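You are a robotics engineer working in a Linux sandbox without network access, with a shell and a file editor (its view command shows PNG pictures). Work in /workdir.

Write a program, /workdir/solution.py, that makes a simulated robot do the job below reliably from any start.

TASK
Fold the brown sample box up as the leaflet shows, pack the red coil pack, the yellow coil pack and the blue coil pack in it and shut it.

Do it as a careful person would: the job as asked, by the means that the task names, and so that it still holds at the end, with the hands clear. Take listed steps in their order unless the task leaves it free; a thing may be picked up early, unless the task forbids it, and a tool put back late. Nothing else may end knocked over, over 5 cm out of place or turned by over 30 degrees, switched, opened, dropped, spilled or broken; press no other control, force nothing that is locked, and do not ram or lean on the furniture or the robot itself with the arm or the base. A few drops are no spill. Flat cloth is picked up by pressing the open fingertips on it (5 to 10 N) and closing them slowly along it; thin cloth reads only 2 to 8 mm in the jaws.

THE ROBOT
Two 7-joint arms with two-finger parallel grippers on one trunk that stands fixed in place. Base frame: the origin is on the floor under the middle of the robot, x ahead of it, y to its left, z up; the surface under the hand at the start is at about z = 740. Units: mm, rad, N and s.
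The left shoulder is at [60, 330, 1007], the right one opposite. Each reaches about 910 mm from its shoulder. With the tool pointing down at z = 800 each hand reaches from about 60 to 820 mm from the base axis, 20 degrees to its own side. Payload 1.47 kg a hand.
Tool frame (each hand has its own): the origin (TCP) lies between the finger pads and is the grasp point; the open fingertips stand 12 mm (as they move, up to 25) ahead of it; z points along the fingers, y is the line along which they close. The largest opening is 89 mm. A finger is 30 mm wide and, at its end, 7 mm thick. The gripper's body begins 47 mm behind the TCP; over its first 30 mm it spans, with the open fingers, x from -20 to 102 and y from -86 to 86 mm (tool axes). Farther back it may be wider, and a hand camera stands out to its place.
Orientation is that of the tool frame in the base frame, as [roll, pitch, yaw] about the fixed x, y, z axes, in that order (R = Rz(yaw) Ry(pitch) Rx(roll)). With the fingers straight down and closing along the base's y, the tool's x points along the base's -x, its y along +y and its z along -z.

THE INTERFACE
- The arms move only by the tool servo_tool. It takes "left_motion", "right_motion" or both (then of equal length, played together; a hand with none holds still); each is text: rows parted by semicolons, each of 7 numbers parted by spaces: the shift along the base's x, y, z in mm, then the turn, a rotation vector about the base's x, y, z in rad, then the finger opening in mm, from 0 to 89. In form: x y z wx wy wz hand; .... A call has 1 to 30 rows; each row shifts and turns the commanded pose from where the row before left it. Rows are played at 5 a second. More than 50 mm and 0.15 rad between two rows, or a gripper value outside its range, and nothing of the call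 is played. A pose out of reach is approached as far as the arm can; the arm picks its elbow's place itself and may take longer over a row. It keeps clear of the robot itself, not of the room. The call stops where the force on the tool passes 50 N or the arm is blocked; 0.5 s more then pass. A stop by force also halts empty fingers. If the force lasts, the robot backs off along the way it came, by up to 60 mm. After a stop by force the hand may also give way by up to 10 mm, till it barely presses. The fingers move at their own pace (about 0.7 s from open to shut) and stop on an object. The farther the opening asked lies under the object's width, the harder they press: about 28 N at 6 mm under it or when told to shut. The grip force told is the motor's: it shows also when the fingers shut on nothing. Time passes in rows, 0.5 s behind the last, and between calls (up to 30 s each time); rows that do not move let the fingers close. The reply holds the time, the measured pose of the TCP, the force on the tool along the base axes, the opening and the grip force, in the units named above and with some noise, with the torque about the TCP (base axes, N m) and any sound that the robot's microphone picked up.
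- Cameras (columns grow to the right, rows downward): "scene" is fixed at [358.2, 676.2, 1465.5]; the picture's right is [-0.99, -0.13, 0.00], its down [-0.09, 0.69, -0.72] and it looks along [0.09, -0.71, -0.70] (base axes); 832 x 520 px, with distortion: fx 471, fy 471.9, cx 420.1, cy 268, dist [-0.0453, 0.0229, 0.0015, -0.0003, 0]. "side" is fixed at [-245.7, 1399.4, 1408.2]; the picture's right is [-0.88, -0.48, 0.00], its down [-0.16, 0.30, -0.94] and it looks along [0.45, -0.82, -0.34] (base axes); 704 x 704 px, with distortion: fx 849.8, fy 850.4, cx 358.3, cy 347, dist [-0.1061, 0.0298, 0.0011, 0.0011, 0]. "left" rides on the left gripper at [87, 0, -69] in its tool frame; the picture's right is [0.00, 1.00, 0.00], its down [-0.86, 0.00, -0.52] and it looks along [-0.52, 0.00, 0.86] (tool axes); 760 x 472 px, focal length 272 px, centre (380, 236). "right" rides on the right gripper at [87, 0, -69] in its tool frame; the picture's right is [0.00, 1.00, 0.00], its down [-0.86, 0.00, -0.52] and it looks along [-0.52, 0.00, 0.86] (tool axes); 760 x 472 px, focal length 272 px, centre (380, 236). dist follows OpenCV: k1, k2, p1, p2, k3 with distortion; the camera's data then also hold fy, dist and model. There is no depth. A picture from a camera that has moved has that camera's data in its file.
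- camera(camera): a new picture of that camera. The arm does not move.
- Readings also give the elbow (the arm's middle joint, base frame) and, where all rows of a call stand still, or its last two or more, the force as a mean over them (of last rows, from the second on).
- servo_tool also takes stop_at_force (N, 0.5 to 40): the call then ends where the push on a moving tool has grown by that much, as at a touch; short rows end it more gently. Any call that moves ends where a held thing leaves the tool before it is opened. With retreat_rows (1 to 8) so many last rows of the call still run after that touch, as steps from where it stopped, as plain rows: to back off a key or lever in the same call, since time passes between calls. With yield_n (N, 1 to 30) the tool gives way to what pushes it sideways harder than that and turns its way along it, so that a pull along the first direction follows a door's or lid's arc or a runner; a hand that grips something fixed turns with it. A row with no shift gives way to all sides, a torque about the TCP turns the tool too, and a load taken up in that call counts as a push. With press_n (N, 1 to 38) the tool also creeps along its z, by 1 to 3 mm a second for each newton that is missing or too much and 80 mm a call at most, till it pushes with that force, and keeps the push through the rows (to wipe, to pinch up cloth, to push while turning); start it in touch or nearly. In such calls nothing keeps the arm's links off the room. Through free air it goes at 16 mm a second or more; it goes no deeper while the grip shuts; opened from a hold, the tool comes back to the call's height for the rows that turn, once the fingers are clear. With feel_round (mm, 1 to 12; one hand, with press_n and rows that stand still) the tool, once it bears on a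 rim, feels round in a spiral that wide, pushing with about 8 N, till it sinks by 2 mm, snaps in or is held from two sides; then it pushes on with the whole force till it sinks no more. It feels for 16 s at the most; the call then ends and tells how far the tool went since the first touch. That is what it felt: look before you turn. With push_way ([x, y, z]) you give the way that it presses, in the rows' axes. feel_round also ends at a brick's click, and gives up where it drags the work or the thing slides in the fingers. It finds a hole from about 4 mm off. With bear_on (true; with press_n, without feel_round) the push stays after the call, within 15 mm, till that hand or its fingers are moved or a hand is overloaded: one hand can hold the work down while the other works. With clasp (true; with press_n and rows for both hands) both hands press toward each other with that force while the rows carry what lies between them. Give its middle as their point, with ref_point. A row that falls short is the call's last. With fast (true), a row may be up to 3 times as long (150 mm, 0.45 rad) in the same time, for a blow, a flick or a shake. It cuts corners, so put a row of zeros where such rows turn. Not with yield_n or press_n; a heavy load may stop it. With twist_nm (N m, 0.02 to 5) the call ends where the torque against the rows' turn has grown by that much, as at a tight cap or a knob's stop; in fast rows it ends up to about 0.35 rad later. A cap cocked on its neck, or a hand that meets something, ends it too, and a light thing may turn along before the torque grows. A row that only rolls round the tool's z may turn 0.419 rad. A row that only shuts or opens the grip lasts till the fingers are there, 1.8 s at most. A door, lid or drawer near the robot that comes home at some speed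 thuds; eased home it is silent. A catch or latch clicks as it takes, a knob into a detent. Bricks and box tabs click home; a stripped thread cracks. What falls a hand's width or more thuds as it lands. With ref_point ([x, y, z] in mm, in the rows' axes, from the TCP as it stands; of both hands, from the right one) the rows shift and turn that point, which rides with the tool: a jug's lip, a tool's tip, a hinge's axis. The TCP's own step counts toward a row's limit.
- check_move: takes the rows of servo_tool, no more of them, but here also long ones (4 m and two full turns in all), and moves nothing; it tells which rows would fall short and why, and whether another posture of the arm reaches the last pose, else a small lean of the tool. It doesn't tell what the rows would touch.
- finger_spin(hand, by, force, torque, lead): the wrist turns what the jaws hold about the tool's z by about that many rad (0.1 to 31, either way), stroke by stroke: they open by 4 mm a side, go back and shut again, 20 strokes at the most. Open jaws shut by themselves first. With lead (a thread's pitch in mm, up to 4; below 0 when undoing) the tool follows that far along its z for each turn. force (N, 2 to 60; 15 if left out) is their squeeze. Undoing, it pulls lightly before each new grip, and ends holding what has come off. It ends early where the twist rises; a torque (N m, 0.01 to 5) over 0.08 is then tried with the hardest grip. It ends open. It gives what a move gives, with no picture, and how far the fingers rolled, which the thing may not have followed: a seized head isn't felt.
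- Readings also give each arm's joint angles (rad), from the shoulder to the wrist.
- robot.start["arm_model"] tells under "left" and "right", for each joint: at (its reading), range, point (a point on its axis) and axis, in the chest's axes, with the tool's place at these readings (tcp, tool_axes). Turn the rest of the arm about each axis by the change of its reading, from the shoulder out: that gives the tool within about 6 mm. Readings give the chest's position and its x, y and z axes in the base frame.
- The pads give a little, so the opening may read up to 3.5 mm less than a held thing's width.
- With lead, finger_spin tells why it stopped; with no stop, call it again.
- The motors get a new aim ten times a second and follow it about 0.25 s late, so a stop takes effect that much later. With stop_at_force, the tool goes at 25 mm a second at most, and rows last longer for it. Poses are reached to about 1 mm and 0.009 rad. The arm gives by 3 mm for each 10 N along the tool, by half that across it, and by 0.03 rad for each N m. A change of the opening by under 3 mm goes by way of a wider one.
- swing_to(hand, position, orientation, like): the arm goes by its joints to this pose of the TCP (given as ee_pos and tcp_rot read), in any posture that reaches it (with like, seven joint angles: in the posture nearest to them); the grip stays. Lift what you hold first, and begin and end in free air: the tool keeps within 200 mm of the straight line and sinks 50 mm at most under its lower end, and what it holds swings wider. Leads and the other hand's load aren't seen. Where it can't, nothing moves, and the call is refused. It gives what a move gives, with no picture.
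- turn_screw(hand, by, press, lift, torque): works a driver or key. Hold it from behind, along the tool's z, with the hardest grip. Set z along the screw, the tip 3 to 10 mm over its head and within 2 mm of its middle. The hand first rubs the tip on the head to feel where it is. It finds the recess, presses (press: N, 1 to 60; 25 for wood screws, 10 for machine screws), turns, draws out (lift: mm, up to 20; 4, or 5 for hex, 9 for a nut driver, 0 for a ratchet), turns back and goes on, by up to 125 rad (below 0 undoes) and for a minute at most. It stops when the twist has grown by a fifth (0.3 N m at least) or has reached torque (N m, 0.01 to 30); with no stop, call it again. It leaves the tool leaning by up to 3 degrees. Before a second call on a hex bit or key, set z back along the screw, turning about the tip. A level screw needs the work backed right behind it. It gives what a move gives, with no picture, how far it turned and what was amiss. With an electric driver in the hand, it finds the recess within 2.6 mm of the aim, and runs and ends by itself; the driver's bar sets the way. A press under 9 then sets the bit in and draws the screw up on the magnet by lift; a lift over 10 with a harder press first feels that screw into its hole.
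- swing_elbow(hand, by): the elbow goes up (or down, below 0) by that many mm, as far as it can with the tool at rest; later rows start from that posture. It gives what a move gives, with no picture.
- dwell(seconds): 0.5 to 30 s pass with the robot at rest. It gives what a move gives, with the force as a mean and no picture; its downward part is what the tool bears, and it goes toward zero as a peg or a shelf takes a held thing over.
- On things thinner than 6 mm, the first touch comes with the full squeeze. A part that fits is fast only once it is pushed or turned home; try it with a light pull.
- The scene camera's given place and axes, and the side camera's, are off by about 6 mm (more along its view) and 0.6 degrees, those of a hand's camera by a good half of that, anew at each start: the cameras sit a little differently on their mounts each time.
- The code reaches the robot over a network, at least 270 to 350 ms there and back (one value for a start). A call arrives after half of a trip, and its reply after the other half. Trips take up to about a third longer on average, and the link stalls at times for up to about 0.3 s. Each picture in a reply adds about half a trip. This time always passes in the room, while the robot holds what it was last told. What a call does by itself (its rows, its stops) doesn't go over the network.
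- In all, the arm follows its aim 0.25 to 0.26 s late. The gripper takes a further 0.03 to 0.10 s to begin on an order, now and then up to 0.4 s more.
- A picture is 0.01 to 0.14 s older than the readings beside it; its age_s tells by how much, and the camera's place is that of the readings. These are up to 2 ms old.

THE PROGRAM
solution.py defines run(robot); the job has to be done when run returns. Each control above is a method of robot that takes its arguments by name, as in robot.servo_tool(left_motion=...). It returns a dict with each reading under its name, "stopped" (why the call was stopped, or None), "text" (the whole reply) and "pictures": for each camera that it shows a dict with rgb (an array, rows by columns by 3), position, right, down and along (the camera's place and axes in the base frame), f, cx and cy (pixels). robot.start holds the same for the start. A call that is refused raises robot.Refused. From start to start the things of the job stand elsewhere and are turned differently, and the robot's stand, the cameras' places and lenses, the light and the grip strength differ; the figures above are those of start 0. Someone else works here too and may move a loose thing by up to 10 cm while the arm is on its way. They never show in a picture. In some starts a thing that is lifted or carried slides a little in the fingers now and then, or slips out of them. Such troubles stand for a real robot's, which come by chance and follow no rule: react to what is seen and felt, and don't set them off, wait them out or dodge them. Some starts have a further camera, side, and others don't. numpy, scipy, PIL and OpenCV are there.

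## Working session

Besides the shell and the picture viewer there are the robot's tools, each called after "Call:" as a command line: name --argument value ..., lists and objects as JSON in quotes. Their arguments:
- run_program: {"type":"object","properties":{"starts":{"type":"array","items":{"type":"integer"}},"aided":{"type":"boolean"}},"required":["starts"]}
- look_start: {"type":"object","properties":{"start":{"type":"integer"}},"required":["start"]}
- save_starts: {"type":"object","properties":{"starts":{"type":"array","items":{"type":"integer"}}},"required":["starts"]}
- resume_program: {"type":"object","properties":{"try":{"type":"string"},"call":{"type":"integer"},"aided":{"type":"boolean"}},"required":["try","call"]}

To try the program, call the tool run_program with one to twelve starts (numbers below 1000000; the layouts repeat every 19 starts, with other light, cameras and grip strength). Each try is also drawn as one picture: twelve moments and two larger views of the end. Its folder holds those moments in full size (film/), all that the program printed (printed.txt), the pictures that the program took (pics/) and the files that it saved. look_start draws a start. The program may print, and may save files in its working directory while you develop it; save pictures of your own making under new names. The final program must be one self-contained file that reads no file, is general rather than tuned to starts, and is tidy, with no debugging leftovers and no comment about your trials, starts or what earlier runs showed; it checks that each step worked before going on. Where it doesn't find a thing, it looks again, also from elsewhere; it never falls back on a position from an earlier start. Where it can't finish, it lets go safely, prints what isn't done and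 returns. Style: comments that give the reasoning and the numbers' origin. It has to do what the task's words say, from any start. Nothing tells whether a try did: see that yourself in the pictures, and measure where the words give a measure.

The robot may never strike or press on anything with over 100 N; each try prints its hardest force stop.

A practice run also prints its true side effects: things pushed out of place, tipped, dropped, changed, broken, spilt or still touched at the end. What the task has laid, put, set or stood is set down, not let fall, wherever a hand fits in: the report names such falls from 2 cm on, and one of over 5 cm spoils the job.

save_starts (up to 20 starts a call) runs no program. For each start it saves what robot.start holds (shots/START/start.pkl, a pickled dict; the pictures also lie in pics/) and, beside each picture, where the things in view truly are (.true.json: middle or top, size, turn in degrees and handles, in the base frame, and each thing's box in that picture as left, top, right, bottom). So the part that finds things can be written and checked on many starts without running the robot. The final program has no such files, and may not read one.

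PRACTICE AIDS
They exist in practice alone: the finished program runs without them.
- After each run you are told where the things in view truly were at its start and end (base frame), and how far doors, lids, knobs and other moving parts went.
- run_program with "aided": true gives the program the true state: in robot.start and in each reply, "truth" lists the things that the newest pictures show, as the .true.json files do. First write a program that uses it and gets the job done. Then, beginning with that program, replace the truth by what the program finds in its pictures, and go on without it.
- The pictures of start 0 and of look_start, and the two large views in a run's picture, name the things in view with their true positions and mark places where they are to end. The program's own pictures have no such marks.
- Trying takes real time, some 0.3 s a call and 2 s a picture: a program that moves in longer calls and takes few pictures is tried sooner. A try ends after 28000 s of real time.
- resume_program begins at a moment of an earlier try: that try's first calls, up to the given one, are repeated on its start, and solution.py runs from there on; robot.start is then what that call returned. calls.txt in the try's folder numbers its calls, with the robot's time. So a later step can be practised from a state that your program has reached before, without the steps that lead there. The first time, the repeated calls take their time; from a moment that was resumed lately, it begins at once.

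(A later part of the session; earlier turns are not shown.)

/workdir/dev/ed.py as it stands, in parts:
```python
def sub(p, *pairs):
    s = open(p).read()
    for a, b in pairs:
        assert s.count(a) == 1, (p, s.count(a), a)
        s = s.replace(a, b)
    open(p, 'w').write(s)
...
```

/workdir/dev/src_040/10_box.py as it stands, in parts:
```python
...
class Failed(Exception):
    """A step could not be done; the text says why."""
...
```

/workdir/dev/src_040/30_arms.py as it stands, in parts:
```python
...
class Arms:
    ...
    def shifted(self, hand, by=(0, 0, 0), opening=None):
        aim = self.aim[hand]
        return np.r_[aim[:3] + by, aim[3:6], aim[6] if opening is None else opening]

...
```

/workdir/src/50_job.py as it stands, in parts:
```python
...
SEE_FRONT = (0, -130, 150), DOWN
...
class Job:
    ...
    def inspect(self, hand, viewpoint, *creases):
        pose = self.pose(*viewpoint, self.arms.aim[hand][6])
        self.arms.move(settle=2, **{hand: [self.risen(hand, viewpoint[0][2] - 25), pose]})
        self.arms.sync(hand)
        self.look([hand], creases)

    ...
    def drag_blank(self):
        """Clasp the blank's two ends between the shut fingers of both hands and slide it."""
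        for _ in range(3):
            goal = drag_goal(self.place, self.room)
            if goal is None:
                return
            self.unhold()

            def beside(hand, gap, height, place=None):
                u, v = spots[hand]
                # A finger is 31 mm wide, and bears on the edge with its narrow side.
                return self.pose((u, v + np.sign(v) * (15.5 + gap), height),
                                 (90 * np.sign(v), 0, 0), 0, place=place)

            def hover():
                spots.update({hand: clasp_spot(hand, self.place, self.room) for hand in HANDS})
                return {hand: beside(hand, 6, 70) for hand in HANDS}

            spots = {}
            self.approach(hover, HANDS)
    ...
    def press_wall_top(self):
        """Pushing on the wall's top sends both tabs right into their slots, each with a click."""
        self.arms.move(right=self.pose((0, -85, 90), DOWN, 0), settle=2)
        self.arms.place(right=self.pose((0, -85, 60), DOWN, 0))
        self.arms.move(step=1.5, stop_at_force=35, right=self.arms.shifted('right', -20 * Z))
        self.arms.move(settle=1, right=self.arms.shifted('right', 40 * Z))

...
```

```bash
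cd /workdir; python3 - <<'E'
exec(open('dev/ed.py').read())
sub('src/50_job.py',
("""        for _ in range(3):
            for work in (self.pinch_inner_wall, self.press_wall_top):
                work()
                self.inspect('right', SEE_FRONT, 'front wall')
                if self.box['front wall'] < 80:
                    raise Failed('the rolled front wall springs open again')
            if self.arms.clicks >= 2:
                break
        else:
""","""        for work in (self.pinch_inner_wall, self.press_wall_top) * 3:
            work()
            if work == self.press_wall_top and self.arms.clicks >= 2:
                break
            self.inspect('right', SEE_FRONT, 'front wall')
            if self.box['front wall'] < 80:
                raise Failed('the rolled front wall springs open again')
        else:
"""),
("""stop_at_force=35, right=self.arms.shifted('right', -20 * Z))""","""stop_at_force=25, right=self.arms.shifted('right', -24 * Z))"""),
)
E
./mk.sh dev/harness.py; tail -115 src/20_vision.py
```

```text
1677 solution.py
    for yaw in yaws:
        score = 0
        for view, m in zip(views, maps):
            # Card must lie just inside the outline and table just outside it.
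            inside = shade({**state, 'yaw': yaw}, view)
            band = np.ones((9, 9), np.uint8)
            pattern = 2.0 * inside - cv2.dilate(inside, band) - cv2.erode(inside, band)
            left, top, width, height = cv2.boundingRect(cv2.dilate(inside, band))
            around = np.pad(m, shifts[-1])[top:top + height + 2 * shifts[-1],
                                           left:left + width + 2 * shifts[-1]]
            pattern = pattern[top:top + height, left:left + width].astype(np.float32)
            score = score + cv2.matchTemplate(around, pattern, cv2.TM_CCORR)
        row, column = np.unravel_index(score.argmax(), score.shape)
        if score[row, column] > best:
            best = score[row, column]
            found = {**state, 'yaw': yaw, 'x': state['x'] + shifts[column] * CELL,
                     'y': state['y'] + shifts[row] * CELL}
    return found


def first_guess():
    """A flat blank in the middle of an endless table, and cameras as they are given."""
    return {'x': 450.0, 'y': 100.0, 'yaw': 0.0, **dict.fromkeys(PANELS, 0.0),
            **{camera: np.zeros(9) for camera in CAMERA_SPREAD},
            'table': np.ones(MAP_POINTS.shape[:2], np.uint8)}


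def room_map(free):
    """The distance to the nearest place that is not free; below zero within such places."""
    free = free.astype(np.uint8)
    return CELL * (cv2.distanceTransform(free, cv2.DIST_L2, 3)
                   - cv2.distanceTransform(1 - free, cv2.DIST_L2, 3))


Pack = namedtuple('Pack', 'pose width misfit')
PACK_LENGTH, PACK_WIDTH, PACK_HEIGHT = 110.0, 34.0, 22.0
BOARD = 6.0                                   # thickness of the board that the packs lie on
PACK_COLOURS = {
    'red': lambda r, g, b: (r > 1.9 * g + 8) & (g < 1.5 * b + 8),
    'yellow': lambda r, g, b: (b < 0.5 * g - 5) & (g > 0.7 * r) & (g < 1.1 * r),
    'blue': lambda r, g, b: (b > 1.45 * g + 4) & (b > 1.7 * r),
}
COMPASS = np.arange(0, 360, 10)
WAYS = np.array([cos(COMPASS), sin(COMPASS), 0 * COMPASS])


def pack_shadow(state, view, colour):
    """The points of the table behind a pack's coloured pixels, or None. The colour runs all round
    the white label, so these points' convex hull is the pack's shadow."""
    mask = PACK_COLOURS[colour](*np.moveaxis(view.rgb, -1, 0)).astype(np.uint8)
    mask = cv2.morphologyEx(mask, cv2.MORPH_OPEN, np.ones((2, 2), np.uint8))
    if len(rows) < 30:
        return None
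    points = view.on_table(state, np.c_[columns, rows] - 0.5)
    label = cv2.connectedComponents(mask)[1][rows, columns] * read_map(state['table'], points)
    sizes = np.bincount(label, minlength=2)
    sizes[0] = 0
    if sizes.max() < 30:
        return None
    middle = points[label == sizes.argmax()].mean(0)
    near = np.linalg.norm(points - middle, axis=1) < 1.4 * PACK_LENGTH
    return points[near & (sizes[label] > 0.01 * sizes.max())]


def block_misses(state, view, extent, pose, width):
    """How far a block's shadow exceeds this extent in each direction. The block's pose is the
    middle of its top and the attitude of a hand that grips it across this width."""
    block = np.array([(a * PACK_LENGTH / 2, b * width / 2, c * (PACK_WIDTH + PACK_HEIGHT - width))
                      for a in (-1, 1) for b in (-1, 1) for c in (0, 1)])
    return (view.shadow(state, block @ tool_axes(pose[3:]).T + pose[:3]) @ WAYS).max(0) - extent


def find_pack(state, view, colour):
    """The pack of this colour, taken to lie level on its face or its edge; or None."""
    points = pack_shadow(state, view, colour)
    if points is None:
        return None
    extent = (points @ WAYS).max(0)
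    # What shows round the pack tells whether it lies on the table, in the box or on the board.
    around = view.colours(view.pixels(state, points[(points @ WAYS).argmax(0)] + 4 * WAYS.T)[None])
    base = 0.0 if is_table(around).mean() > 0.7 else CARD if is_card(around).mean() > 0.5 else BOARD
    start = [*points.mean(0)[:2], COMPASS[np.argmin(extent + np.roll(extent, len(extent) // 2))] + 90]

    def fitted(width):
        def pose(p):
            return np.array([p[0], p[1], TABLE + base + PACK_WIDTH + PACK_HEIGHT - width, p[2], 0, 0])

        result = least_squares(lambda p: block_misses(state, view, extent, pose(p), width), start,
                               loss='soft_l1')
        return Pack(pose(result.x), width, np.sqrt(np.mean(result.fun ** 2)))

    flat, on_edge = fitted(PACK_WIDTH), fitted(PACK_HEIGHT)
    return on_edge if on_edge.misfit < 0.6 * flat.misfit else flat


def find_leaning_pack(state, views, colour, guess):
    """The pack that lies at any height and lean near this pose, from several pictures; or None."""
    shadows = [(view, pack_shadow(state, view, colour)) for view in views]
    extents = [(view, (points @ WAYS).max(0)) for view, points in shadows if points is not None]
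    if len(extents) < 2:
        return None

    def residuals(pose, width):
        miss = np.hstack([block_misses(state, *seen, pose, width) for seen in extents])
        return np.where(miss > 0, 0.5 * miss, miss)           # a wall may hide a part of the pack

    fits = [(least_squares(residuals, guess + (0, 0, 15, 0, *lean), loss='soft_l1', args=(width,)),
             width) for width in (PACK_WIDTH, PACK_HEIGHT)
            for lean in ((20, 0), (-20, 0), (0, 20), (0, -20))]
    packs = [Pack(result.x, width, np.sqrt(np.mean(result.fun ** 2))) for result, width in fits
             if np.hypot(*result.x[4:]) < 47]
    return min(packs, key=lambda pack: pack.misfit, default=None)
```

Call:
run_program --starts '[311,312,313,314,315,316,317,318,319,322]' --aided false

```text
start 311: the program ran to its end; ended at 1029 s after 484 calls; force stops 0; side effects: none; picture: runs/042_start311/film.png
truly, at the start (base frame, mm): brown sample box middle [439.0, 64.0, 741.0], turned -12.0 degrees; red coil pack middle [600.0, -359.0, 757.0], turned -2.0 degrees; brown sample box inside top [439.0, 66.0, 743.0], turned -12.0 degrees; yellow coil pack middle [606.0, -293.0, 757.0], turned -7.0 degrees; blue coil pack middle [611.0, -228.0, 757.0], turned -3.0 degrees; box leaflet middle [694.0, 94.0, 873.0], turned -96.0 degrees; sample board middle [606.0, -293.0, 743.0], turned -4.0 degrees; brown sample box inner wall middle [404.0, -103.0, 741.0], turned to 0.0 degrees (shut 90.0, open 0.0); brown sample box right side middle [547.0, 41.0, 741.0], turned to 0.0 degrees (shut 90.0, open 0.0); brown sample box back wall middle [462.0, 177.0, 741.0], turned to -0.0 degrees (shut 90.0, open 0.0); brown sample box right back ear middle [570.0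, 154.0, 741.0], turned to 0.0 degrees (shut 90.0, open 0.0); brown sample box wall top middle [410.0, -76.0, 741.0], turned to -0.0 degrees (shut 90.0, open 0.0); brown sample box right front ear middle [523.0, -74.0, 741.0], turned to -0.0 degrees (shut 90.0, open 0.0); brown sample box front wall middle [415.0, -50.0, 741.0], turned to -0.0 degrees (shut 90.0, open 0.0); brown sample box left side middle [330.0, 86.0, 741.0], turned to 0.0 degrees (shut 90.0, open 0.0); brown sample box left back ear middle [354.0, 199.0, 741.0], turned to 0.0 degrees (shut 90.0, open 0.0)
truly, at the end (base frame, mm): brown sample box middle [373.0, 128.0, 741.0], turned -2.0 degrees; red coil pack middle [373.0, 82.0, 754.0], turned -1.0 degrees; brown sample box inside top [373.0, 130.0, 743.0], turned -2.0 degrees; yellow coil pack middle [373.0, 135.0, 754.0], turned -1.0 degrees; blue coil pack middle [374.0, 188.0, 754.0], turned -1.0 degrees; brown sample box wall top middle [370.0, 40.0, 790.0], turned to 87.1 degrees (shut 90.0, open 0.0); brown sample box front wall middle [370.0, 36.0, 766.0], turned to 89.4 degrees (shut 90.0, open 0.0); brown sample box inner wall middle [370.0, 43.0, 766.0], turned to 92.0 degrees (shut 90.0, open 0.0); brown sample box lid flap middle [371.0, 48.0, 763.0], turned to 85.0 degrees (shut 90.0, open 0.0); brown sample box left front ear middle [313.0, 41.0, 766.0], turned to 89.6 degrees (shut 90.0, open 0.0); brown sample box right front ear middle [428.0, 38.0, 766.0], turned to 89.6 degrees (shut 90.0, open 0.0); brown sample box lid middle [373.0, 135.0, 786.0], turned to 94.7 degrees (shut 90.0, open 0.0); brown sample box left side middle [286.0, 130.0, 766.0], turned to 89.6 degrees (shut 90.0, open 0.0); brown sample box left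 lid wing middle [290.0, 135.0, 767.0], turned to 88.4 degrees (shut 90.0, open 0.0); brown sample box right side middle [459.0, 126.0, 766.0], turned to 89.6 degrees (shut 90.0, open 0.0); brown sample box right lid wing middle [455.0, 130.0, 767.0], turned to 90.5 degrees (shut 90.0, open 0.0)
truly, parts that move: brown sample box inner wall turns from 90 (shut) to 0 (open) degrees: 0 at the start, 0 to 109.1 on the way, 92 at the end; brown sample box right side turns from 90 (shut) to 0 (open) degrees: 0 at the start, 0 to 148 on the way, 89.6 at the end; brown sample box back wall turns from 90 (shut) to 0 (open) degrees: -0 at the start, -0.1 to 90.5 on the way, 87.5 at the end; brown sample box right back ear turns from 90 (shut) to 0 (open) degrees: 0 at the start, -33.1 to 137.2 on the way, 89.4 at the end; brown sample box wall top turns from 90 (shut) to 0 (open) degrees: -0 at the start, -0 to 97.7 on the way, 87.1 at the end; brown sample box right front ear turns from 90 (shut) to 0 (open) degrees: -0 at the start, -33.2 to 136.4 on the way, 89.6 at the end; brown sample box front wall turns from 90 (shut) to 0 (open) degrees: -0 at the start, -0.1 to 90.7 on the way, 89.4 at the end; brown sample box left side turns from 90 (shut) to 0 (open) degrees: 0 at the start, 0 to 155.4 on the way, 89.6 at the end
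The box is folded, packed and shut.
t=1027

start 312: the program ran to its end; ended at 980 s after 468 calls; force stops 0; side effects: none; picture: runs/042_start312/film.png
truly, at the start (base frame, mm): brown sample box middle [465.0, 137.0, 741.0], turned -14.0 degrees; red coil pack middle [527.0, -228.0, 757.0], turned -111.0 degrees; brown sample box inside top [465.0, 138.0, 743.0], turned -14.0 degrees; yellow coil pack middle [588.0, -254.0, 757.0], turned -116.0 degrees; blue coil pack middle [649.0, -279.0, 757.0], turned -112.0 degrees; sample board middle [588.0, -254.0, 743.0], turned -113.0 degrees; brown sample box left side middle [357.0, 163.0, 741.0], turned to 0.0 degrees (shut 90.0, open 0.0); brown sample box back wall middle [492.0, 249.0, 741.0], turned to -0.0 degrees (shut 90.0, open 0.0); brown sample box left back ear middle [385.0, 275.0, 741.0], turned to 0.0 degrees (shut 90.0, open 0.0); brown sample box front wall middle [438.0, 24.0, 741.0], turned to -0.0 degrees (shut 90.0, open 0.0); brown sample box right side middle [573.0, 111.0, 741.0], turned to 0.0 degrees (shut 90.0, open 0.0); brown sample box left front ear middle [330.0, 48.0, 741.0], turned to -0.0 degrees (shut 90.0, open 0.0); brown sample box wall top middle [431.0, -3.0, 741.0], turned to -0.0 degrees (shut 90.0, open 0.0); brown sample box right back ear middle [599.0, 223.0, 741.0], turned to 0.0 degrees (shut 90.0, open 0.0); brown sample box inner wall middle [425.0, -29.0, 741.0], turned to 0.0 degrees (shut 90.0, open 0.0); brown sample box right front ear middle [545.0, -4.0, 741.0], turned to -0.0 degrees (shut 90.0, open 0.0)
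truly, at the end (base frame, mm): brown sample box middle [416.0, 133.0, 741.0], turned -1.0 degrees; red coil pack middle [417.0, 89.0, 754.0], turned -1.0 degrees; brown sample box inside top [416.0, 135.0, 743.0], turned -1.0 degrees; yellow coil pack middle [418.0, 138.0, 754.0], turned 0.0 degrees; blue coil pack middle [421.0, 193.0, 754.0], turned -1.0 degrees; brown sample box wall top middle [414.0, 44.0, 790.0], turned to 88.0 degrees (shut 90.0, open 0.0); brown sample box front wall middle [414.0, 41.0, 766.0], turned to 89.4 degrees (shut 90.0, open 0.0); brown sample box inner wall middle [414.0, 48.0, 766.0], turned to 91.1 degrees (shut 90.0, open 0.0); brown sample box lid flap middle [414.0, 52.0, 763.0], turned to 85.7 degrees (shut 90.0, open 0.0); brown sample box left front ear middle [357.0, 45.0, 766.0], turned to 89.6 degrees (shut 90.0, open 0.0); brown sample box right front ear middle [471.0, 43.0, 766.0], turned to 89.6 degrees (shut 90.0, open 0.0); brown sample box lid middle [416.0, 139.0, 786.0], turned to 94.1 degrees (shut 90.0, open 0.0); brown sample box left lid wing middle [333.0, 138.0, 767.0], turned to 89.0 degrees (shut 90.0, open 0.0); brown sample box left side middle [329.0, 134.0, 766.0], turned to 89.5 degrees (shut 90.0, open 0.0); brown sample box right side middle [502.0, 131.0, 766.0], turned to 89.5 degrees (shut 90.0, open 0.0); brown sample box right lid wing middle [498.0, 135.0, 767.0], turned to 87.8 degrees (shut 90.0, open 0.0)
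truly, parts that move: brown sample box left side turns from 90 (shut) to 0 (open) degrees: 0 at the start, 0 to 157.6 on the way, 89.5 at the end; brown sample box back wall turns from 90 (shut) to 0 (open) degrees: -0 at the start, -0.6 to 90.5 on the way, 88.1 at the end; brown sample box left back ear turns from 90 (shut) to 0 (open) degrees: 0 at the start, -68 to 135.8 on the way, 89.4 at the end; brown sample box front wall turns from 90 (shut) to 0 (open) degrees: -0 at the start, -0.1 to 90.7 on the way, 89.4 at the end; brown sample box right side turns from 90 (shut) to 0 (open) degrees: 0 at the start, 0 to 145.2 on the way, 89.5 at the end; brown sample box left front ear turns from 90 (shut) to 0 (open) degrees: -0 at the start, -68 to 138.7 on the way, 89.6 at the end; brown sample box wall top turns from 90 (shut) to 0 (open) degrees: -0 at the start, -0 to 98 on the way, 88 at the end; brown sample box right back ear turns from 90 (shut) to 0 (open) degrees: 0 at the start, -24.9 to 138.6 on the way, 89.4 at the end
The box is folded, packed and shut.
t=978

start 313: the program ran to its end; ended at 1009 s after 494 calls; force stops 0; side effects: none; picture: runs/042_start313/film.png
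truly, at the start (base frame, mm): brown sample box middle [468.0, 164.0, 741.0], turned 15.0 degrees; red coil pack middle [562.0, -100.0, 757.0], turned -143.0 degrees; brown sample box inside top [467.0, 166.0, 743.0], turned 15.0 degrees; yellow coil pack middle [600.0, -154.0, 757.0], turned -148.0 degrees; blue coil pack middle [638.0, -208.0, 757.0], turned -144.0 degrees; brown sample box left side middle [360.0, 136.0, 741.0], turned to 0.0 degrees (shut 90.0, open 0.0); brown sample box back wall middle [439.0, 276.0, 741.0], turned to -0.0 degrees (shut 90.0, open 0.0); brown sample box left back ear middle [332.0, 248.0, 741.0], turned to 0.0 degrees (shut 90.0, open 0.0); brown sample box front wall middle [497.0, 52.0, 741.0], turned to -0.0 degrees (shut 90.0, open 0.0); brown sample box right side middle [575.0, 192.0, 741.0], turned to 0.0 degrees (shut 90.0, open 0.0); brown sample box left front ear middle [390.0, 23.0, 741.0], turned to -0.0 degrees (shut 90.0, open 0.0); brown sample box wall top middle [504.0, 26.0, 741.0], turned to -0.0 degrees (shut 90.0, open 0.0); brown sample box right back ear middle [546.0, 303.0, 741.0], turned to 0.0 degrees (shut 90.0, open 0.0); brown sample box inner wall middle [510.0, -1.0, 741.0], turned to 0.0 degrees (shut 90.0, open 0.0); brown sample box right front ear middle [604.0, 78.0, 741.0], turned to -0.0 degrees (shut 90.0, open 0.0); brown sample box lid middle [411.0, 383.0, 741.0], turned to 0.0 degrees (shut 90.0, open 0.0)
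truly, at the end (base frame, mm): brown sample box middle [452.0, 161.0, 741.0], turned -3.0 degrees; red coil pack middle [449.0, 116.0, 754.0], turned 178.0 degrees; brown sample box inside top [452.0, 163.0, 743.0], turned -3.0 degrees; yellow coil pack middle [451.0, 165.0, 754.0], turned 177.0 degrees; blue coil pack middle [453.0, 218.0, 754.0], turned -2.0 degrees; brown sample box wall top middle [448.0, 73.0, 790.0], turned to 87.0 degrees (shut 90.0, open 0.0); brown sample box front wall middle [448.0, 70.0, 766.0], turned to 89.4 degrees (shut 90.0, open 0.0); brown sample box inner wall middle [448.0, 77.0, 766.0], turned to 92.1 degrees (shut 90.0, open 0.0); brown sample box lid flap middle [449.0, 81.0, 763.0], turned to 85.5 degrees (shut 90.0, open 0.0); brown sample box right front ear middle [506.0, 71.0, 766.0], turned to 89.6 degrees (shut 90.0, open 0.0); brown sample box left front ear middle [391.0, 76.0, 766.0], turned to 89.6 degrees (shut 90.0, open 0.0); brown sample box lid middle [452.0, 168.0, 786.0], turned to 94.3 degrees (shut 90.0, open 0.0); brown sample box left side middle [366.0, 165.0, 766.0], turned to 89.7 degrees (shut 90.0, open 0.0); brown sample box right side middle [539.0, 158.0, 766.0], turned to 89.6 degrees (shut 90.0, open 0.0); brown sample box left lid wing middle [370.0, 169.0, 767.0], turned to 88.3 degrees (shut 90.0, open 0.0); brown sample box right lid wing middle [535.0, 162.0, 767.0], turned to 87.8 degrees (shut 90.0, open 0.0)
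truly, parts that move: brown sample box left side turns from 90 (shut) to 0 (open) degrees: 0 at the start, 0 to 156.1 on the way, 89.7 at the end; brown sample box back wall turns from 90 (shut) to 0 (open) degrees: -0 at the start, -0 to 90.5 on the way, 87.9 at the end; brown sample box left back ear turns from 90 (shut) to 0 (open) degrees: 0 at the start, -63.4 to 136.9 on the way, 89.4 at the end; brown sample box front wall turns from 90 (shut) to 0 (open) degrees: -0 at the start, -0.1 to 90.7 on the way, 89.4 at the end; brown sample box right side turns from 90 (shut) to 0 (open) degrees: 0 at the start, 0 to 145.9 on the way, 89.6 at the end; brown sample box left front ear turns from 90 (shut) to 0 (open) degrees: -0 at the start, -63.4 to 140.3 on the way, 89.6 at the end; brown sample box wall top turns from 90 (shut) to 0 (open) degrees: -0 at the start, -0 to 97.9 on the way, 87 at the end; brown sample box right back ear turns from 90 (shut) to 0 (open) degrees: 0 at the start, -27 to 137.8 on the way, 89.4 at the end
The box is folded, packed and shut.
t=1008

start 314: the program ran to its end; ended at 1022 s after 483 calls; force stops 0; side effects: none; picture: runs/042_start314/film.png
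truly, at the start (base frame, mm): brown sample box middle [550.0, 43.0, 741.0], turned 29.0 degrees; red coil pack middle [444.0, -302.0, 757.0], turned -13.0 degrees; brown sample box inside top [549.0, 44.0, 743.0], turned 29.0 degrees; yellow coil pack middle [461.0, -238.0, 757.0], turned -18.0 degrees; blue coil pack middle [478.0, -175.0, 757.0], turned -14.0 degrees; brown sample box left back ear middle [397.0, 89.0, 741.0], turned to 0.0 degrees (shut 90.0, open 0.0); brown sample box back wall middle [493.0, 144.0, 741.0], turned to -0.0 degrees (shut 90.0, open 0.0); brown sample box left side middle [454.0, -11.0, 741.0], turned to 0.0 degrees (shut 90.0, open 0.0); brown sample box left lid wing middle [350.0, 193.0, 741.0], turned to 0.0 degrees (shut 90.0, open 0.0); brown sample box lid middle [439.0, 240.0, 741.0], turned to 0.0 degrees (shut 90.0, open 0.0); brown sample box right back ear middle [590.0, 197.0, 741.0], turned to 0.0 degrees (shut 90.0, open 0.0); brown sample box right side middle [647.0, 97.0, 741.0], turned to 0.0 degrees (shut 90.0, open 0.0); brown sample box right lid wing middle [526.0, 292.0, 741.0], turned to 0.0 degrees (shut 90.0, open 0.0); brown sample box front wall middle [607.0, -58.0, 741.0], turned to -0.0 degrees (shut 90.0, open 0.0); brown sample box left front ear middle [511.0, -114.0, 741.0], turned to -0.0 degrees (shut 90.0, open 0.0); brown sample box lid flap middle [387.0, 332.0, 741.0], turned to 0.0 degrees (shut 90.0, open 0.0)
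truly, at the end (base frame, mm): brown sample box middle [470.0, 131.0, 741.0], turned -3.0 degrees; red coil pack middle [468.0, 85.0, 754.0], turned -3.0 degrees; brown sample box inside top [470.0, 133.0, 743.0], turned -3.0 degrees; yellow coil pack middle [470.0, 138.0, 754.0], turned -3.0 degrees; blue coil pack middle [473.0, 191.0, 754.0], turned -3.0 degrees; brown sample box wall top middle [466.0, 43.0, 790.0], turned to 87.0 degrees (shut 90.0, open 0.0); brown sample box front wall middle [466.0, 39.0, 766.0], turned to 89.4 degrees (shut 90.0, open 0.0); brown sample box inner wall middle [466.0, 47.0, 766.0], turned to 92.2 degrees (shut 90.0, open 0.0); brown sample box lid flap middle [466.0, 51.0, 763.0], turned to 86.0 degrees (shut 90.0, open 0.0); brown sample box left front ear middle [408.0, 46.0, 766.0], turned to 89.6 degrees (shut 90.0, open 0.0); brown sample box right front ear middle [523.0, 40.0, 766.0], turned to 89.6 degrees (shut 90.0, open 0.0); brown sample box lid middle [471.0, 138.0, 786.0], turned to 93.8 degrees (shut 90.0, open 0.0); brown sample box left lid wing middle [388.0, 139.0, 767.0], turned to 87.8 degrees (shut 90.0, open 0.0); brown sample box left side middle [384.0, 136.0, 766.0], turned to 89.5 degrees (shut 90.0, open 0.0); brown sample box right lid wing middle [553.0, 131.0, 767.0], turned to 87.8 degrees (shut 90.0, open 0.0); brown sample box right side middle [557.0, 127.0, 766.0], turned to 89.5 degrees (shut 90.0, open 0.0)
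truly, parts that move: brown sample box left back ear turns from 90 (shut) to 0 (open) degrees: 0 at the start, -65.4 to 137.8 on the way, 89.5 at the end; brown sample box back wall turns from 90 (shut) to 0 (open) degrees: -0 at the start, -0 to 90.5 on the way, 88.3 at the end; brown sample box left side turns from 90 (shut) to 0 (open) degrees: 0 at the start, 0 to 156.8 on the way, 89.5 at the end; brown sample box left lid wing turns from 90 (shut) to 0 (open) degrees: 0 at the start, 0 to 148.9 on the way, 87.8 at the end; brown sample box lid turns from 90 (shut) to 0 (open) degrees: 0 at the start, -1.2 to 93.8 on the way, 93.8 at the end; brown sample box right back ear turns from 90 (shut) to 0 (open) degrees: 0 at the start, -24.1 to 137.1 on the way, 89.5 at the end; brown sample box right side turns from 90 (shut) to 0 (open) degrees: 0 at the start, 0 to 144.9 on the way, 89.5 at the end; brown sample box right lid wing turns from 90 (shut) to 0 (open) degrees: 0 at the start, 0 to 144.3 on the way, 87.8 at the end
The box is folded, packed and shut.
t=1020

start 315: the program ran to its end; ended at 1053 s after 491 calls; force stops 0; side effects: none; picture: runs/042_start315/film.png
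truly, at the start (base frame, mm): brown sample box middle [488.0, 240.0, 741.0], turned 33.0 degrees; red coil pack middle [402.0, -134.0, 757.0], turned -123.0 degrees; brown sample box inside top [487.0, 242.0, 743.0], turned 33.0 degrees; yellow coil pack middle [456.0, -172.0, 757.0], turned -128.0 degrees; blue coil pack middle [510.0, -210.0, 757.0], turned -124.0 degrees; sample board middle [456.0, -172.0, 743.0], turned -125.0 degrees; brown sample box left side middle [395.0, 181.0, 741.0], turned to 0.0 degrees (shut 90.0, open 0.0); brown sample box left back ear middle [333.0, 278.0, 741.0], turned to 0.0 degrees (shut 90.0, open 0.0); brown sample box back wall middle [425.0, 338.0, 741.0], turned to -0.0 degrees (shut 90.0, open 0.0); brown sample box left front ear middle [458.0, 82.0, 741.0], turned to -0.0 degrees (shut 90.0, open 0.0); brown sample box front wall middle [550.0, 143.0, 741.0], turned to -0.0 degrees (shut 90.0, open 0.0); brown sample box wall top middle [565.0, 120.0, 741.0], turned to -0.0 degrees (shut 90.0, open 0.0); brown sample box right side middle [581.0, 300.0, 741.0], turned to 0.0 degrees (shut 90.0, open 0.0); brown sample box inner wall middle [580.0, 97.0, 741.0], turned to 0.0 degrees (shut 90.0, open 0.0); brown sample box left lid wing middle [279.0, 379.0, 741.0], turned to 0.0 degrees (shut 90.0, open 0.0); brown sample box right back ear middle [519.0, 397.0, 741.0], turned to 0.0 degrees (shut 90.0, open 0.0)
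truly, at the end (base frame, mm): brown sample box middle [413.0, 153.0, 741.0], turned -1.0 degrees; red coil pack middle [412.0, 110.0, 754.0], turned -2.0 degrees; brown sample box inside top [413.0, 154.0, 743.0], turned -1.0 degrees; yellow coil pack middle [415.0, 161.0, 754.0], turned -1.0 degrees; blue coil pack middle [418.0, 213.0, 754.0], turned -2.0 degrees; brown sample box wall top middle [411.0, 64.0, 790.0], turned to 82.5 degrees (shut 90.0, open 0.0); brown sample box front wall middle [411.0, 61.0, 766.0], turned to 89.4 degrees (shut 90.0, open 0.0); brown sample box inner wall middle [411.0, 68.0, 767.0], turned to 96.6 degrees (shut 90.0, open 0.0); brown sample box lid flap middle [411.0, 72.0, 763.0], turned to 86.1 degrees (shut 90.0, open 0.0); brown sample box left front ear middle [353.0, 66.0, 766.0], turned to 89.6 degrees (shut 90.0, open 0.0); brown sample box right front ear middle [468.0, 63.0, 766.0], turned to 89.6 degrees (shut 90.0, open 0.0); brown sample box lid middle [413.0, 159.0, 786.0], turned to 93.8 degrees (shut 90.0, open 0.0); brown sample box left lid wing middle [331.0, 159.0, 767.0], turned to 88.4 degrees (shut 90.0, open 0.0); brown sample box left side middle [326.0, 155.0, 766.0], turned to 89.5 degrees (shut 90.0, open 0.0); brown sample box right lid wing middle [496.0, 154.0, 767.0], turned to 87.8 degrees (shut 90.0, open 0.0); brown sample box right side middle [500.0, 150.0, 766.0], turned to 89.5 degrees (shut 90.0, open 0.0)
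truly, parts that move: brown sample box left side turns from 90 (shut) to 0 (open) degrees: 0 at the start, 0 to 155.2 on the way, 89.5 at the end; brown sample box left back ear turns from 90 (shut) to 0 (open) degrees: 0 at the start, -60.4 to 139.4 on the way, 89.6 at the end; brown sample box back wall turns from 90 (shut) to 0 (open) degrees: -0 at the start, -0.2 to 90.5 on the way, 88.4 at the end; brown sample box left front ear turns from 90 (shut) to 0 (open) degrees: -0 at the start, -60.4 to 140.8 on the way, 89.6 at the end; brown sample box front wall turns from 90 (shut) to 0 (open) degrees: -0 at the start, -0.1 to 90.8 on the way, 89.4 at the end; brown sample box wall top turns from 90 (shut) to 0 (open) degrees: -0 at the start, -0 to 97.6 on the way, 82.5 at the end; brown sample box right side turns from 90 (shut) to 0 (open) degrees: 0 at the start, 0 to 145.6 on the way, 89.5 at the end; brown sample box inner wall turns from 90 (shut) to 0 (open) degrees: 0 at the start, 0 to 109.3 on the way, 96.6 at the end
The box is folded, packed and shut.
t=1051

start 316: the program ran to its end; ended at 1101 s after 544 calls; force stops 2, the hardest at 50 N; side effects: none; picture: runs/042_start316/film.png
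truly, at the start (base frame, mm): brown sample box middle [354.0, 6.0, 741.0], turned 9.0 degrees; red coil pack middle [447.0, -305.0, 757.0], turned 90.0 degrees; brown sample box inside top [354.0, 8.0, 743.0], turned 9.0 degrees; yellow coil pack middle [381.0, -302.0, 757.0], turned 85.0 degrees; blue coil pack middle [315.0, -299.0, 757.0], turned 89.0 degrees; brown sample box right side middle [463.0, 24.0, 741.0], turned to 0.0 degrees (shut 90.0, open 0.0); brown sample box right front ear middle [481.0, -92.0, 741.0], turned to -0.0 degrees (shut 90.0, open 0.0); brown sample box front wall middle [372.0, -108.0, 741.0], turned to -0.0 degrees (shut 90.0, open 0.0); brown sample box right back ear middle [445.0, 137.0, 741.0], turned to 0.0 degrees (shut 90.0, open 0.0); brown sample box wall top middle [376.0, -135.0, 741.0], turned to -0.0 degrees (shut 90.0, open 0.0); brown sample box inner wall middle [380.0, -162.0, 741.0], turned to 0.0 degrees (shut 90.0, open 0.0); brown sample box back wall middle [336.0, 121.0, 741.0], turned to -0.0 degrees (shut 90.0, open 0.0); box leaflet middle [663.0, 198.0, 873.0], turned -98.0 degrees; brown sample box left side middle [245.0, -11.0, 741.0], turned to 0.0 degrees (shut 90.0, open 0.0); sample board middle [381.0, -302.0, 743.0], turned 88.0 degrees; brown sample box left front ear middle [263.0, -127.0, 741.0], turned to -0.0 degrees (shut 90.0, open 0.0)
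truly, at the end (base frame, mm): brown sample box middle [358.0, 154.0, 741.0], turned -4.0 degrees; red coil pack middle [353.0, 109.0, 754.0], turned 176.0 degrees; brown sample box inside top [358.0, 156.0, 743.0], turned -4.0 degrees; yellow coil pack middle [356.0, 158.0, 754.0], turned 175.0 degrees; blue coil pack middle [362.0, 211.0, 754.0], turned 176.0 degrees; brown sample box wall top middle [352.0, 66.0, 790.0], turned to 86.9 degrees (shut 90.0, open 0.0); brown sample box front wall middle [351.0, 62.0, 766.0], turned to 89.4 degrees (shut 90.0, open 0.0); brown sample box inner wall middle [352.0, 70.0, 766.0], turned to 92.2 degrees (shut 90.0, open 0.0); brown sample box lid flap middle [352.0, 74.0, 763.0], turned to 85.7 degrees (shut 90.0, open 0.0); brown sample box left front ear middle [295.0, 70.0, 765.0], turned to 89.6 degrees (shut 90.0, open 0.0); brown sample box right front ear middle [409.0, 62.0, 766.0], turned to 89.6 degrees (shut 90.0, open 0.0); brown sample box lid middle [358.0, 161.0, 786.0], turned to 94.1 degrees (shut 90.0, open 0.0); brown sample box left side middle [272.0, 160.0, 766.0], turned to 90.2 degrees (shut 90.0, open 0.0); brown sample box left lid wing middle [276.0, 164.0, 767.0], turned to 87.9 degrees (shut 90.0, open 0.0); brown sample box right lid wing middle [440.0, 153.0, 767.0], turned to 89.9 degrees (shut 90.0, open 0.0); brown sample box right side middle [444.0, 148.0, 766.0], turned to 89.5 degrees (shut 90.0, open 0.0)
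truly, parts that move: brown sample box right side turns from 90 (shut) to 0 (open) degrees: 0 at the start, 0 to 146.8 on the way, 89.5 at the end; brown sample box right front ear turns from 90 (shut) to 0 (open) degrees: -0 at the start, -28 to 136.1 on the way, 89.6 at the end; brown sample box front wall turns from 90 (shut) to 0 (open) degrees: -0 at the start, -0.1 to 90.8 on the way, 89.4 at the end; brown sample box right back ear turns from 90 (shut) to 0 (open) degrees: 0 at the start, -27.9 to 136.8 on the way, 89.4 at the end; brown sample box wall top turns from 90 (shut) to 0 (open) degrees: -0 at the start, -0 to 97.9 on the way, 86.9 at the end; brown sample box inner wall turns from 90 (shut) to 0 (open) degrees: 0 at the start, 0 to 109.3 on the way, 92.2 at the end; brown sample box back wall turns from 90 (shut) to 0 (open) degrees: -0 at the start, -0.1 to 90.5 on the way, 88.1 at the end; brown sample box left side turns from 90 (shut) to 0 (open) degrees: 0 at the start, 0 to 147.3 on the way, 90.2 at the end
Could not slide the blank to where there is room: the hand ran against something.
Could not slide the blank to where there is room: the hand ran against something.
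The box is folded, packed and shut.
t=1100

start 317: the program ran to its end; ended at 973 s after 476 calls; force stops 0; side effects: none; picture: runs/042_start317/film.png
truly, at the start (base frame, mm): brown sample box middle [438.0, 199.0, 741.0], turned -13.0 degrees; red coil pack middle [455.0, -180.0, 757.0], turned -65.0 degrees; brown sample box inside top [438.0, 200.0, 743.0], turned -13.0 degrees; yellow coil pack middle [516.0, -154.0, 757.0], turned -70.0 degrees; blue coil pack middle [577.0, -128.0, 757.0], turned -66.0 degrees; sample board middle [516.0, -154.0, 743.0], turned -67.0 degrees; brown sample box back wall middle [464.0, 312.0, 741.0], turned to -0.0 degrees (shut 90.0, open 0.0); brown sample box right side middle [546.0, 174.0, 741.0], turned to 0.0 degrees (shut 90.0, open 0.0); brown sample box left side middle [330.0, 224.0, 741.0], turned to 0.0 degrees (shut 90.0, open 0.0); brown sample box right back ear middle [571.0, 286.0, 741.0], turned to 0.0 degrees (shut 90.0, open 0.0); box leaflet middle [708.0, 184.0, 873.0], turned -89.0 degrees; brown sample box left back ear middle [356.0, 336.0, 741.0], turned to 0.0 degrees (shut 90.0, open 0.0); brown sample box front wall middle [412.0, 86.0, 741.0], turned to -0.0 degrees (shut 90.0, open 0.0); brown sample box wall top middle [405.0, 59.0, 741.0], turned to -0.0 degrees (shut 90.0, open 0.0); brown sample box right front ear middle [519.0, 59.0, 741.0], turned to -0.0 degrees (shut 90.0, open 0.0); brown sample box left front ear middle [304.0, 109.0, 741.0], turned to -0.0 degrees (shut 90.0, open 0.0)
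truly, at the end (base frame, mm): brown sample box middle [413.0, 148.0, 741.0], turned -2.0 degrees; red coil pack middle [409.0, 102.0, 754.0], turned -3.0 degrees; brown sample box inside top [413.0, 149.0, 743.0], turned -2.0 degrees; yellow coil pack middle [411.0, 152.0, 754.0], turned -3.0 degrees; blue coil pack middle [414.0, 203.0, 754.0], turned -2.0 degrees; brown sample box wall top middle [410.0, 59.0, 790.0], turned to 87.7 degrees (shut 90.0, open 0.0); brown sample box front wall middle [409.0, 56.0, 766.0], turned to 89.4 degrees (shut 90.0, open 0.0); brown sample box inner wall middle [410.0, 63.0, 766.0], turned to 91.4 degrees (shut 90.0, open 0.0); brown sample box lid flap middle [410.0, 68.0, 763.0], turned to 85.0 degrees (shut 90.0, open 0.0); brown sample box right front ear middle [467.0, 57.0, 766.0], turned to 89.6 degrees (shut 90.0, open 0.0); brown sample box left front ear middle [352.0, 62.0, 766.0], turned to 89.6 degrees (shut 90.0, open 0.0); brown sample box lid middle [414.0, 155.0, 786.0], turned to 94.7 degrees (shut 90.0, open 0.0); brown sample box right side middle [500.0, 144.0, 766.0], turned to 89.6 degrees (shut 90.0, open 0.0); brown sample box right lid wing middle [496.0, 149.0, 767.0], turned to 87.8 degrees (shut 90.0, open 0.0); brown sample box left side middle [327.0, 151.0, 766.0], turned to 89.6 degrees (shut 90.0, open 0.0); brown sample box left lid wing middle [331.0, 156.0, 767.0], turned to 88.8 degrees (shut 90.0, open 0.0)
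truly, parts that move: brown sample box back wall turns from 90 (shut) to 0 (open) degrees: -0 at the start, -0.1 to 90.5 on the way, 87.5 at the end; brown sample box right side turns from 90 (shut) to 0 (open) degrees: 0 at the start, 0 to 146.6 on the way, 89.6 at the end; brown sample box left side turns from 90 (shut) to 0 (open) degrees: 0 at the start, 0 to 154.9 on the way, 89.6 at the end; brown sample box right back ear turns from 90 (shut) to 0 (open) degrees: 0 at the start, -27.9 to 139.6 on the way, 89.4 at the end; brown sample box left back ear turns from 90 (shut) to 0 (open) degrees: 0 at the start, -59.2 to 139.4 on the way, 89.4 at the end; brown sample box front wall turns from 90 (shut) to 0 (open) degrees: -0 at the start, -0.1 to 90.7 on the way, 89.4 at the end; brown sample box wall top turns from 90 (shut) to 0 (open) degrees: -0 at the start, -0 to 97.8 on the way, 87.7 at the end; brown sample box right front ear turns from 90 (shut) to 0 (open) degrees: -0 at the start, -27.9 to 136.7 on the way, 89.6 at the end
The box is folded, packed and shut.
t=971

start 318: the program ran to its end; ended at 1111 s after 537 calls; force stops 1, the hardest at 50 N; side effects: none; picture: runs/042_start318/film.png
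truly, at the start (base frame, mm): brown sample box middle [356.0, 130.0, 741.0], turned 10.0 degrees; red coil pack middle [355.0, -323.0, 757.0], turned -33.0 degrees; brown sample box inside top [355.0, 132.0, 743.0], turned 10.0 degrees; yellow coil pack middle [394.0, -269.0, 757.0], turned -38.0 degrees; blue coil pack middle [432.0, -215.0, 757.0], turned -34.0 degrees; brown sample box right side middle [465.0, 149.0, 741.0], turned to 0.0 degrees (shut 90.0, open 0.0); sample board middle [394.0, -269.0, 743.0], turned -35.0 degrees; brown sample box right front ear middle [484.0, 33.0, 741.0], turned to -0.0 degrees (shut 90.0, open 0.0); brown sample box front wall middle [375.0, 16.0, 741.0], turned to -0.0 degrees (shut 90.0, open 0.0); box leaflet middle [693.0, 147.0, 873.0], turned -94.0 degrees; brown sample box right back ear middle [445.0, 262.0, 741.0], turned to 0.0 degrees (shut 90.0, open 0.0); brown sample box wall top middle [379.0, -11.0, 741.0], turned to -0.0 degrees (shut 90.0, open 0.0); brown sample box back wall middle [336.0, 245.0, 741.0], turned to -0.0 degrees (shut 90.0, open 0.0); brown sample box inner wall middle [384.0, -37.0, 741.0], turned to 0.0 degrees (shut 90.0, open 0.0); brown sample box left side middle [246.0, 112.0, 741.0], turned to 0.0 degrees (shut 90.0, open 0.0); brown sample box left front ear middle [266.0, -4.0, 741.0], turned to -0.0 degrees (shut 90.0, open 0.0)
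truly, at the end (base frame, mm): brown sample box middle [375.0, 132.0, 741.0], turned -2.0 degrees; red coil pack middle [375.0, 87.0, 754.0], turned -2.0 degrees; brown sample box inside top [375.0, 133.0, 743.0], turned -2.0 degrees; yellow coil pack middle [376.0, 140.0, 754.0], turned -2.0 degrees; blue coil pack middle [378.0, 193.0, 754.0], turned -1.0 degrees; brown sample box wall top middle [372.0, 43.0, 790.0], turned to 87.3 degrees (shut 90.0, open 0.0); brown sample box front wall middle [372.0, 40.0, 766.0], turned to 89.4 degrees (shut 90.0, open 0.0); brown sample box inner wall middle [373.0, 47.0, 766.0], turned to 91.8 degrees (shut 90.0, open 0.0); brown sample box lid flap middle [373.0, 51.0, 763.0], turned to 86.0 degrees (shut 90.0, open 0.0); brown sample box left front ear middle [315.0, 45.0, 766.0], turned to 89.6 degrees (shut 90.0, open 0.0); brown sample box right front ear middle [430.0, 42.0, 766.0], turned to 89.6 degrees (shut 90.0, open 0.0); brown sample box lid middle [375.0, 138.0, 786.0], turned to 93.8 degrees (shut 90.0, open 0.0); brown sample box left lid wing middle [293.0, 138.0, 767.0], turned to 87.8 degrees (shut 90.0, open 0.0); brown sample box left side middle [289.0, 134.0, 766.0], turned to 89.5 degrees (shut 90.0, open 0.0); brown sample box right lid wing middle [458.0, 133.0, 767.0], turned to 87.8 degrees (shut 90.0, open 0.0); brown sample box right side middle [462.0, 129.0, 766.0], turned to 89.5 degrees (shut 90.0, open 0.0)
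truly, parts that move: brown sample box right side turns from 90 (shut) to 0 (open) degrees: 0 at the start, 0 to 146.7 on the way, 89.5 at the end; brown sample box right front ear turns from 90 (shut) to 0 (open) degrees: -0 at the start, -27.9 to 138.8 on the way, 89.6 at the end; brown sample box front wall turns from 90 (shut) to 0 (open) degrees: -0 at the start, -0.1 to 90.8 on the way, 89.4 at the end; brown sample box right back ear turns from 90 (shut) to 0 (open) degrees: 0 at the start, -27.9 to 135.5 on the way, 89.5 at the end; brown sample box wall top turns from 90 (shut) to 0 (open) degrees: -0 at the start, -0 to 97.6 on the way, 87.3 at the end; brown sample box back wall turns from 90 (shut) to 0 (open) degrees: -0 at the start, -0.1 to 90.5 on the way, 88.3 at the end; brown sample box inner wall turns from 90 (shut) to 0 (open) degrees: 0 at the start, 0 to 109.7 on the way, 91.8 at the end; brown sample box left side turns from 90 (shut) to 0 (open) degrees: 0 at the start, 0 to 155.7 on the way, 89.5 at the end
Could not fold the front wall up and roll it over: the hand ran against something.
The box is folded, packed and shut.
t=1110

start 319: the program ran to its end; ended at 1052 s after 488 calls; force stops 0; side effects: none; picture: runs/042_start319/film.png
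truly, at the start (base frame, mm): brown sample box middle [527.0, 97.0, 741.0], turned -11.0 degrees; red coil pack middle [497.0, -170.0, 757.0], turned -165.0 degrees; brown sample box inside top [527.0, 98.0, 743.0], turned -11.0 degrees; yellow coil pack middle [512.0, -234.0, 757.0], turned -170.0 degrees; blue coil pack middle [526.0, -299.0, 757.0], turned -166.0 degrees; sample board middle [512.0, -234.0, 743.0], turned -167.0 degrees; brown sample box left side middle [418.0, 118.0, 741.0], turned to 0.0 degrees (shut 90.0, open 0.0); brown sample box inner wall middle [495.0, -70.0, 741.0], turned to 0.0 degrees (shut 90.0, open 0.0); brown sample box left back ear middle [440.0, 231.0, 741.0], turned to 0.0 degrees (shut 90.0, open 0.0); brown sample box left front ear middle [396.0, 2.0, 741.0], turned to -0.0 degrees (shut 90.0, open 0.0); brown sample box wall top middle [500.0, -44.0, 741.0], turned to -0.0 degrees (shut 90.0, open 0.0); brown sample box front wall middle [505.0, -17.0, 741.0], turned to -0.0 degrees (shut 90.0, open 0.0); brown sample box back wall middle [549.0, 210.0, 741.0], turned to -0.0 degrees (shut 90.0, open 0.0); brown sample box right front ear middle [613.0, -40.0, 741.0], turned to -0.0 degrees (shut 90.0, open 0.0); brown sample box left lid wing middle [472.0, 341.0, 741.0], turned to 0.0 degrees (shut 90.0, open 0.0); brown sample box right side middle [636.0, 76.0, 741.0], turned to 0.0 degrees (shut 90.0, open 0.0)
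truly, at the end (base frame, mm): brown sample box middle [462.0, 121.0, 741.0], turned -3.0 degrees; red coil pack middle [459.0, 76.0, 754.0], turned 177.0 degrees; brown sample box inside top [463.0, 122.0, 743.0], turned -3.0 degrees; yellow coil pack middle [463.0, 126.0, 754.0], turned 177.0 degrees; blue coil pack middle [466.0, 180.0, 754.0], turned 177.0 degrees; brown sample box wall top middle [458.0, 32.0, 790.0], turned to 86.5 degrees (shut 90.0, open 0.0); brown sample box front wall middle [458.0, 29.0, 766.0], turned to 89.4 degrees (shut 90.0, open 0.0); brown sample box inner wall middle [458.0, 36.0, 766.0], turned to 92.6 degrees (shut 90.0, open 0.0); brown sample box lid flap middle [458.0, 40.0, 763.0], turned to 85.7 degrees (shut 90.0, open 0.0); brown sample box right front ear middle [515.0, 30.0, 766.0], turned to 89.6 degrees (shut 90.0, open 0.0); brown sample box left front ear middle [401.0, 35.0, 766.0], turned to 89.6 degrees (shut 90.0, open 0.0); brown sample box lid middle [463.0, 127.0, 786.0], turned to 94.1 degrees (shut 90.0, open 0.0); brown sample box right side middle [549.0, 117.0, 766.0], turned to 89.5 degrees (shut 90.0, open 0.0); brown sample box right lid wing middle [545.0, 121.0, 767.0], turned to 87.8 degrees (shut 90.0, open 0.0); brown sample box left side middle [376.0, 125.0, 766.0], turned to 89.5 degrees (shut 90.0, open 0.0); brown sample box left lid wing middle [380.0, 129.0, 767.0], turned to 87.8 degrees (shut 90.0, open 0.0)
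truly, parts that move: brown sample box left side turns from 90 (shut) to 0 (open) degrees: 0 at the start, 0 to 158.4 on the way, 89.5 at the end; brown sample box inner wall turns from 90 (shut) to 0 (open) degrees: 0 at the start, 0 to 110.1 on the way, 92.6 at the end; brown sample box left back ear turns from 90 (shut) to 0 (open) degrees: 0 at the start, -70.6 to 136.4 on the way, 89.4 at the end; brown sample box left front ear turns from 90 (shut) to 0 (open) degrees: -0 at the start, -70.7 to 136.3 on the way, 89.6 at the end; brown sample box wall top turns from 90 (shut) to 0 (open) degrees: -0 at the start, -0 to 97.6 on the way, 86.5 at the end; brown sample box front wall turns from 90 (shut) to 0 (open) degrees: -0 at the start, -0.1 to 90.6 on the way, 89.4 at the end; brown sample box back wall turns from 90 (shut) to 0 (open) degrees: -0 at the start, -0 to 90.6 on the way, 88.1 at the end; brown sample box right front ear turns from 90 (shut) to 0 (open) degrees: -0 at the start, -18.6 to 139.7 on the way, 89.6 at the end
The box is folded, packed and shut.
t=1050

start 322: the program ran to its end; ended at 1008 s after 489 calls; force stops 0; side effects: none; picture: runs/042_start322/film.png
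truly, at the start (base frame, mm): brown sample box middle [370.0, 82.0, 741.0], turned -18.0 degrees; red coil pack middle [347.0, -223.0, 757.0], turned -160.0 degrees; brown sample box inside top [370.0, 84.0, 743.0], turned -18.0 degrees; yellow coil pack middle [367.0, -286.0, 757.0], turned -165.0 degrees; blue coil pack middle [388.0, -349.0, 757.0], turned -161.0 degrees; brown sample box right side middle [475.0, 47.0, 741.0], turned to 0.0 degrees (shut 90.0, open 0.0); brown sample box right back ear middle [511.0, 157.0, 741.0], turned to 0.0 degrees (shut 90.0, open 0.0); brown sample box back wall middle [406.0, 192.0, 741.0], turned to -0.0 degrees (shut 90.0, open 0.0); box leaflet middle [693.0, 91.0, 873.0], turned -90.0 degrees; sample board middle [367.0, -286.0, 743.0], turned -162.0 degrees; brown sample box right front ear middle [437.0, -64.0, 741.0], turned to -0.0 degrees (shut 90.0, open 0.0); brown sample box front wall middle [333.0, -28.0, 741.0], turned to -0.0 degrees (shut 90.0, open 0.0); brown sample box left side middle [265.0, 117.0, 741.0], turned to 0.0 degrees (shut 90.0, open 0.0); brown sample box right lid wing middle [538.0, 268.0, 741.0], turned to 0.0 degrees (shut 90.0, open 0.0); brown sample box wall top middle [324.0, -53.0, 741.0], turned to -0.0 degrees (shut 90.0, open 0.0); brown sample box left back ear middle [301.0, 227.0, 741.0], turned to 0.0 degrees (shut 90.0, open 0.0)
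truly, at the end (base frame, mm): brown sample box middle [387.0, 131.0, 741.0], turned -2.0 degrees; red coil pack middle [386.0, 89.0, 754.0], turned 179.0 degrees; brown sample box inside top [388.0, 133.0, 743.0], turned -2.0 degrees; yellow coil pack middle [389.0, 140.0, 754.0], turned 178.0 degrees; blue coil pack middle [392.0, 192.0, 754.0], turned -2.0 degrees; brown sample box wall top middle [385.0, 43.0, 790.0], turned to 87.2 degrees (shut 90.0, open 0.0); brown sample box front wall middle [385.0, 40.0, 766.0], turned to 89.4 degrees (shut 90.0, open 0.0); brown sample box inner wall middle [385.0, 47.0, 766.0], turned to 91.9 degrees (shut 90.0, open 0.0); brown sample box lid flap middle [385.0, 51.0, 763.0], turned to 85.0 degrees (shut 90.0, open 0.0); brown sample box right front ear middle [442.0, 41.0, 766.0], turned to 89.6 degrees (shut 90.0, open 0.0); brown sample box left front ear middle [328.0, 45.0, 766.0], turned to 89.6 degrees (shut 90.0, open 0.0); brown sample box lid middle [388.0, 139.0, 786.0], turned to 94.7 degrees (shut 90.0, open 0.0); brown sample box right side middle [474.0, 129.0, 766.0], turned to 89.6 degrees (shut 90.0, open 0.0); brown sample box right lid wing middle [470.0, 134.0, 767.0], turned to 87.8 degrees (shut 90.0, open 0.0); brown sample box left side middle [301.0, 134.0, 766.0], turned to 90.0 degrees (shut 90.0, open 0.0); brown sample box left lid wing middle [305.0, 138.0, 767.0], turned to 87.8 degrees (shut 90.0, open 0.0)
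truly, parts that move: brown sample box right side turns from 90 (shut) to 0 (open) degrees: 0 at the start, 0 to 147 on the way, 89.6 at the end; brown sample box right back ear turns from 90 (shut) to 0 (open) degrees: 0 at the start, -28.6 to 138.1 on the way, 89.4 at the end; brown sample box back wall turns from 90 (shut) to 0 (open) degrees: -0 at the start, -0 to 90.5 on the way, 87.5 at the end; brown sample box right front ear turns from 90 (shut) to 0 (open) degrees: -0 at the start, -28.6 to 136.2 on the way, 89.6 at the end; brown sample box front wall turns from 90 (shut) to 0 (open) degrees: -0 at the start, -0.1 to 90.7 on the way, 89.4 at the end; brown sample box left side turns from 90 (shut) to 0 (open) degrees: 0 at the start, 0 to 156.6 on the way, 90 at the end; brown sample box right lid wing turns from 90 (shut) to 0 (open) degrees: 0 at the start, 0 to 144.4 on the way, 87.8 at the end; brown sample box wall top turns from 90 (shut) to 0 (open) degrees: -0 at the start, -0 to 98.1 on the way, 87.2 at the end
The box is folded, packed and shut.
t=1007
```

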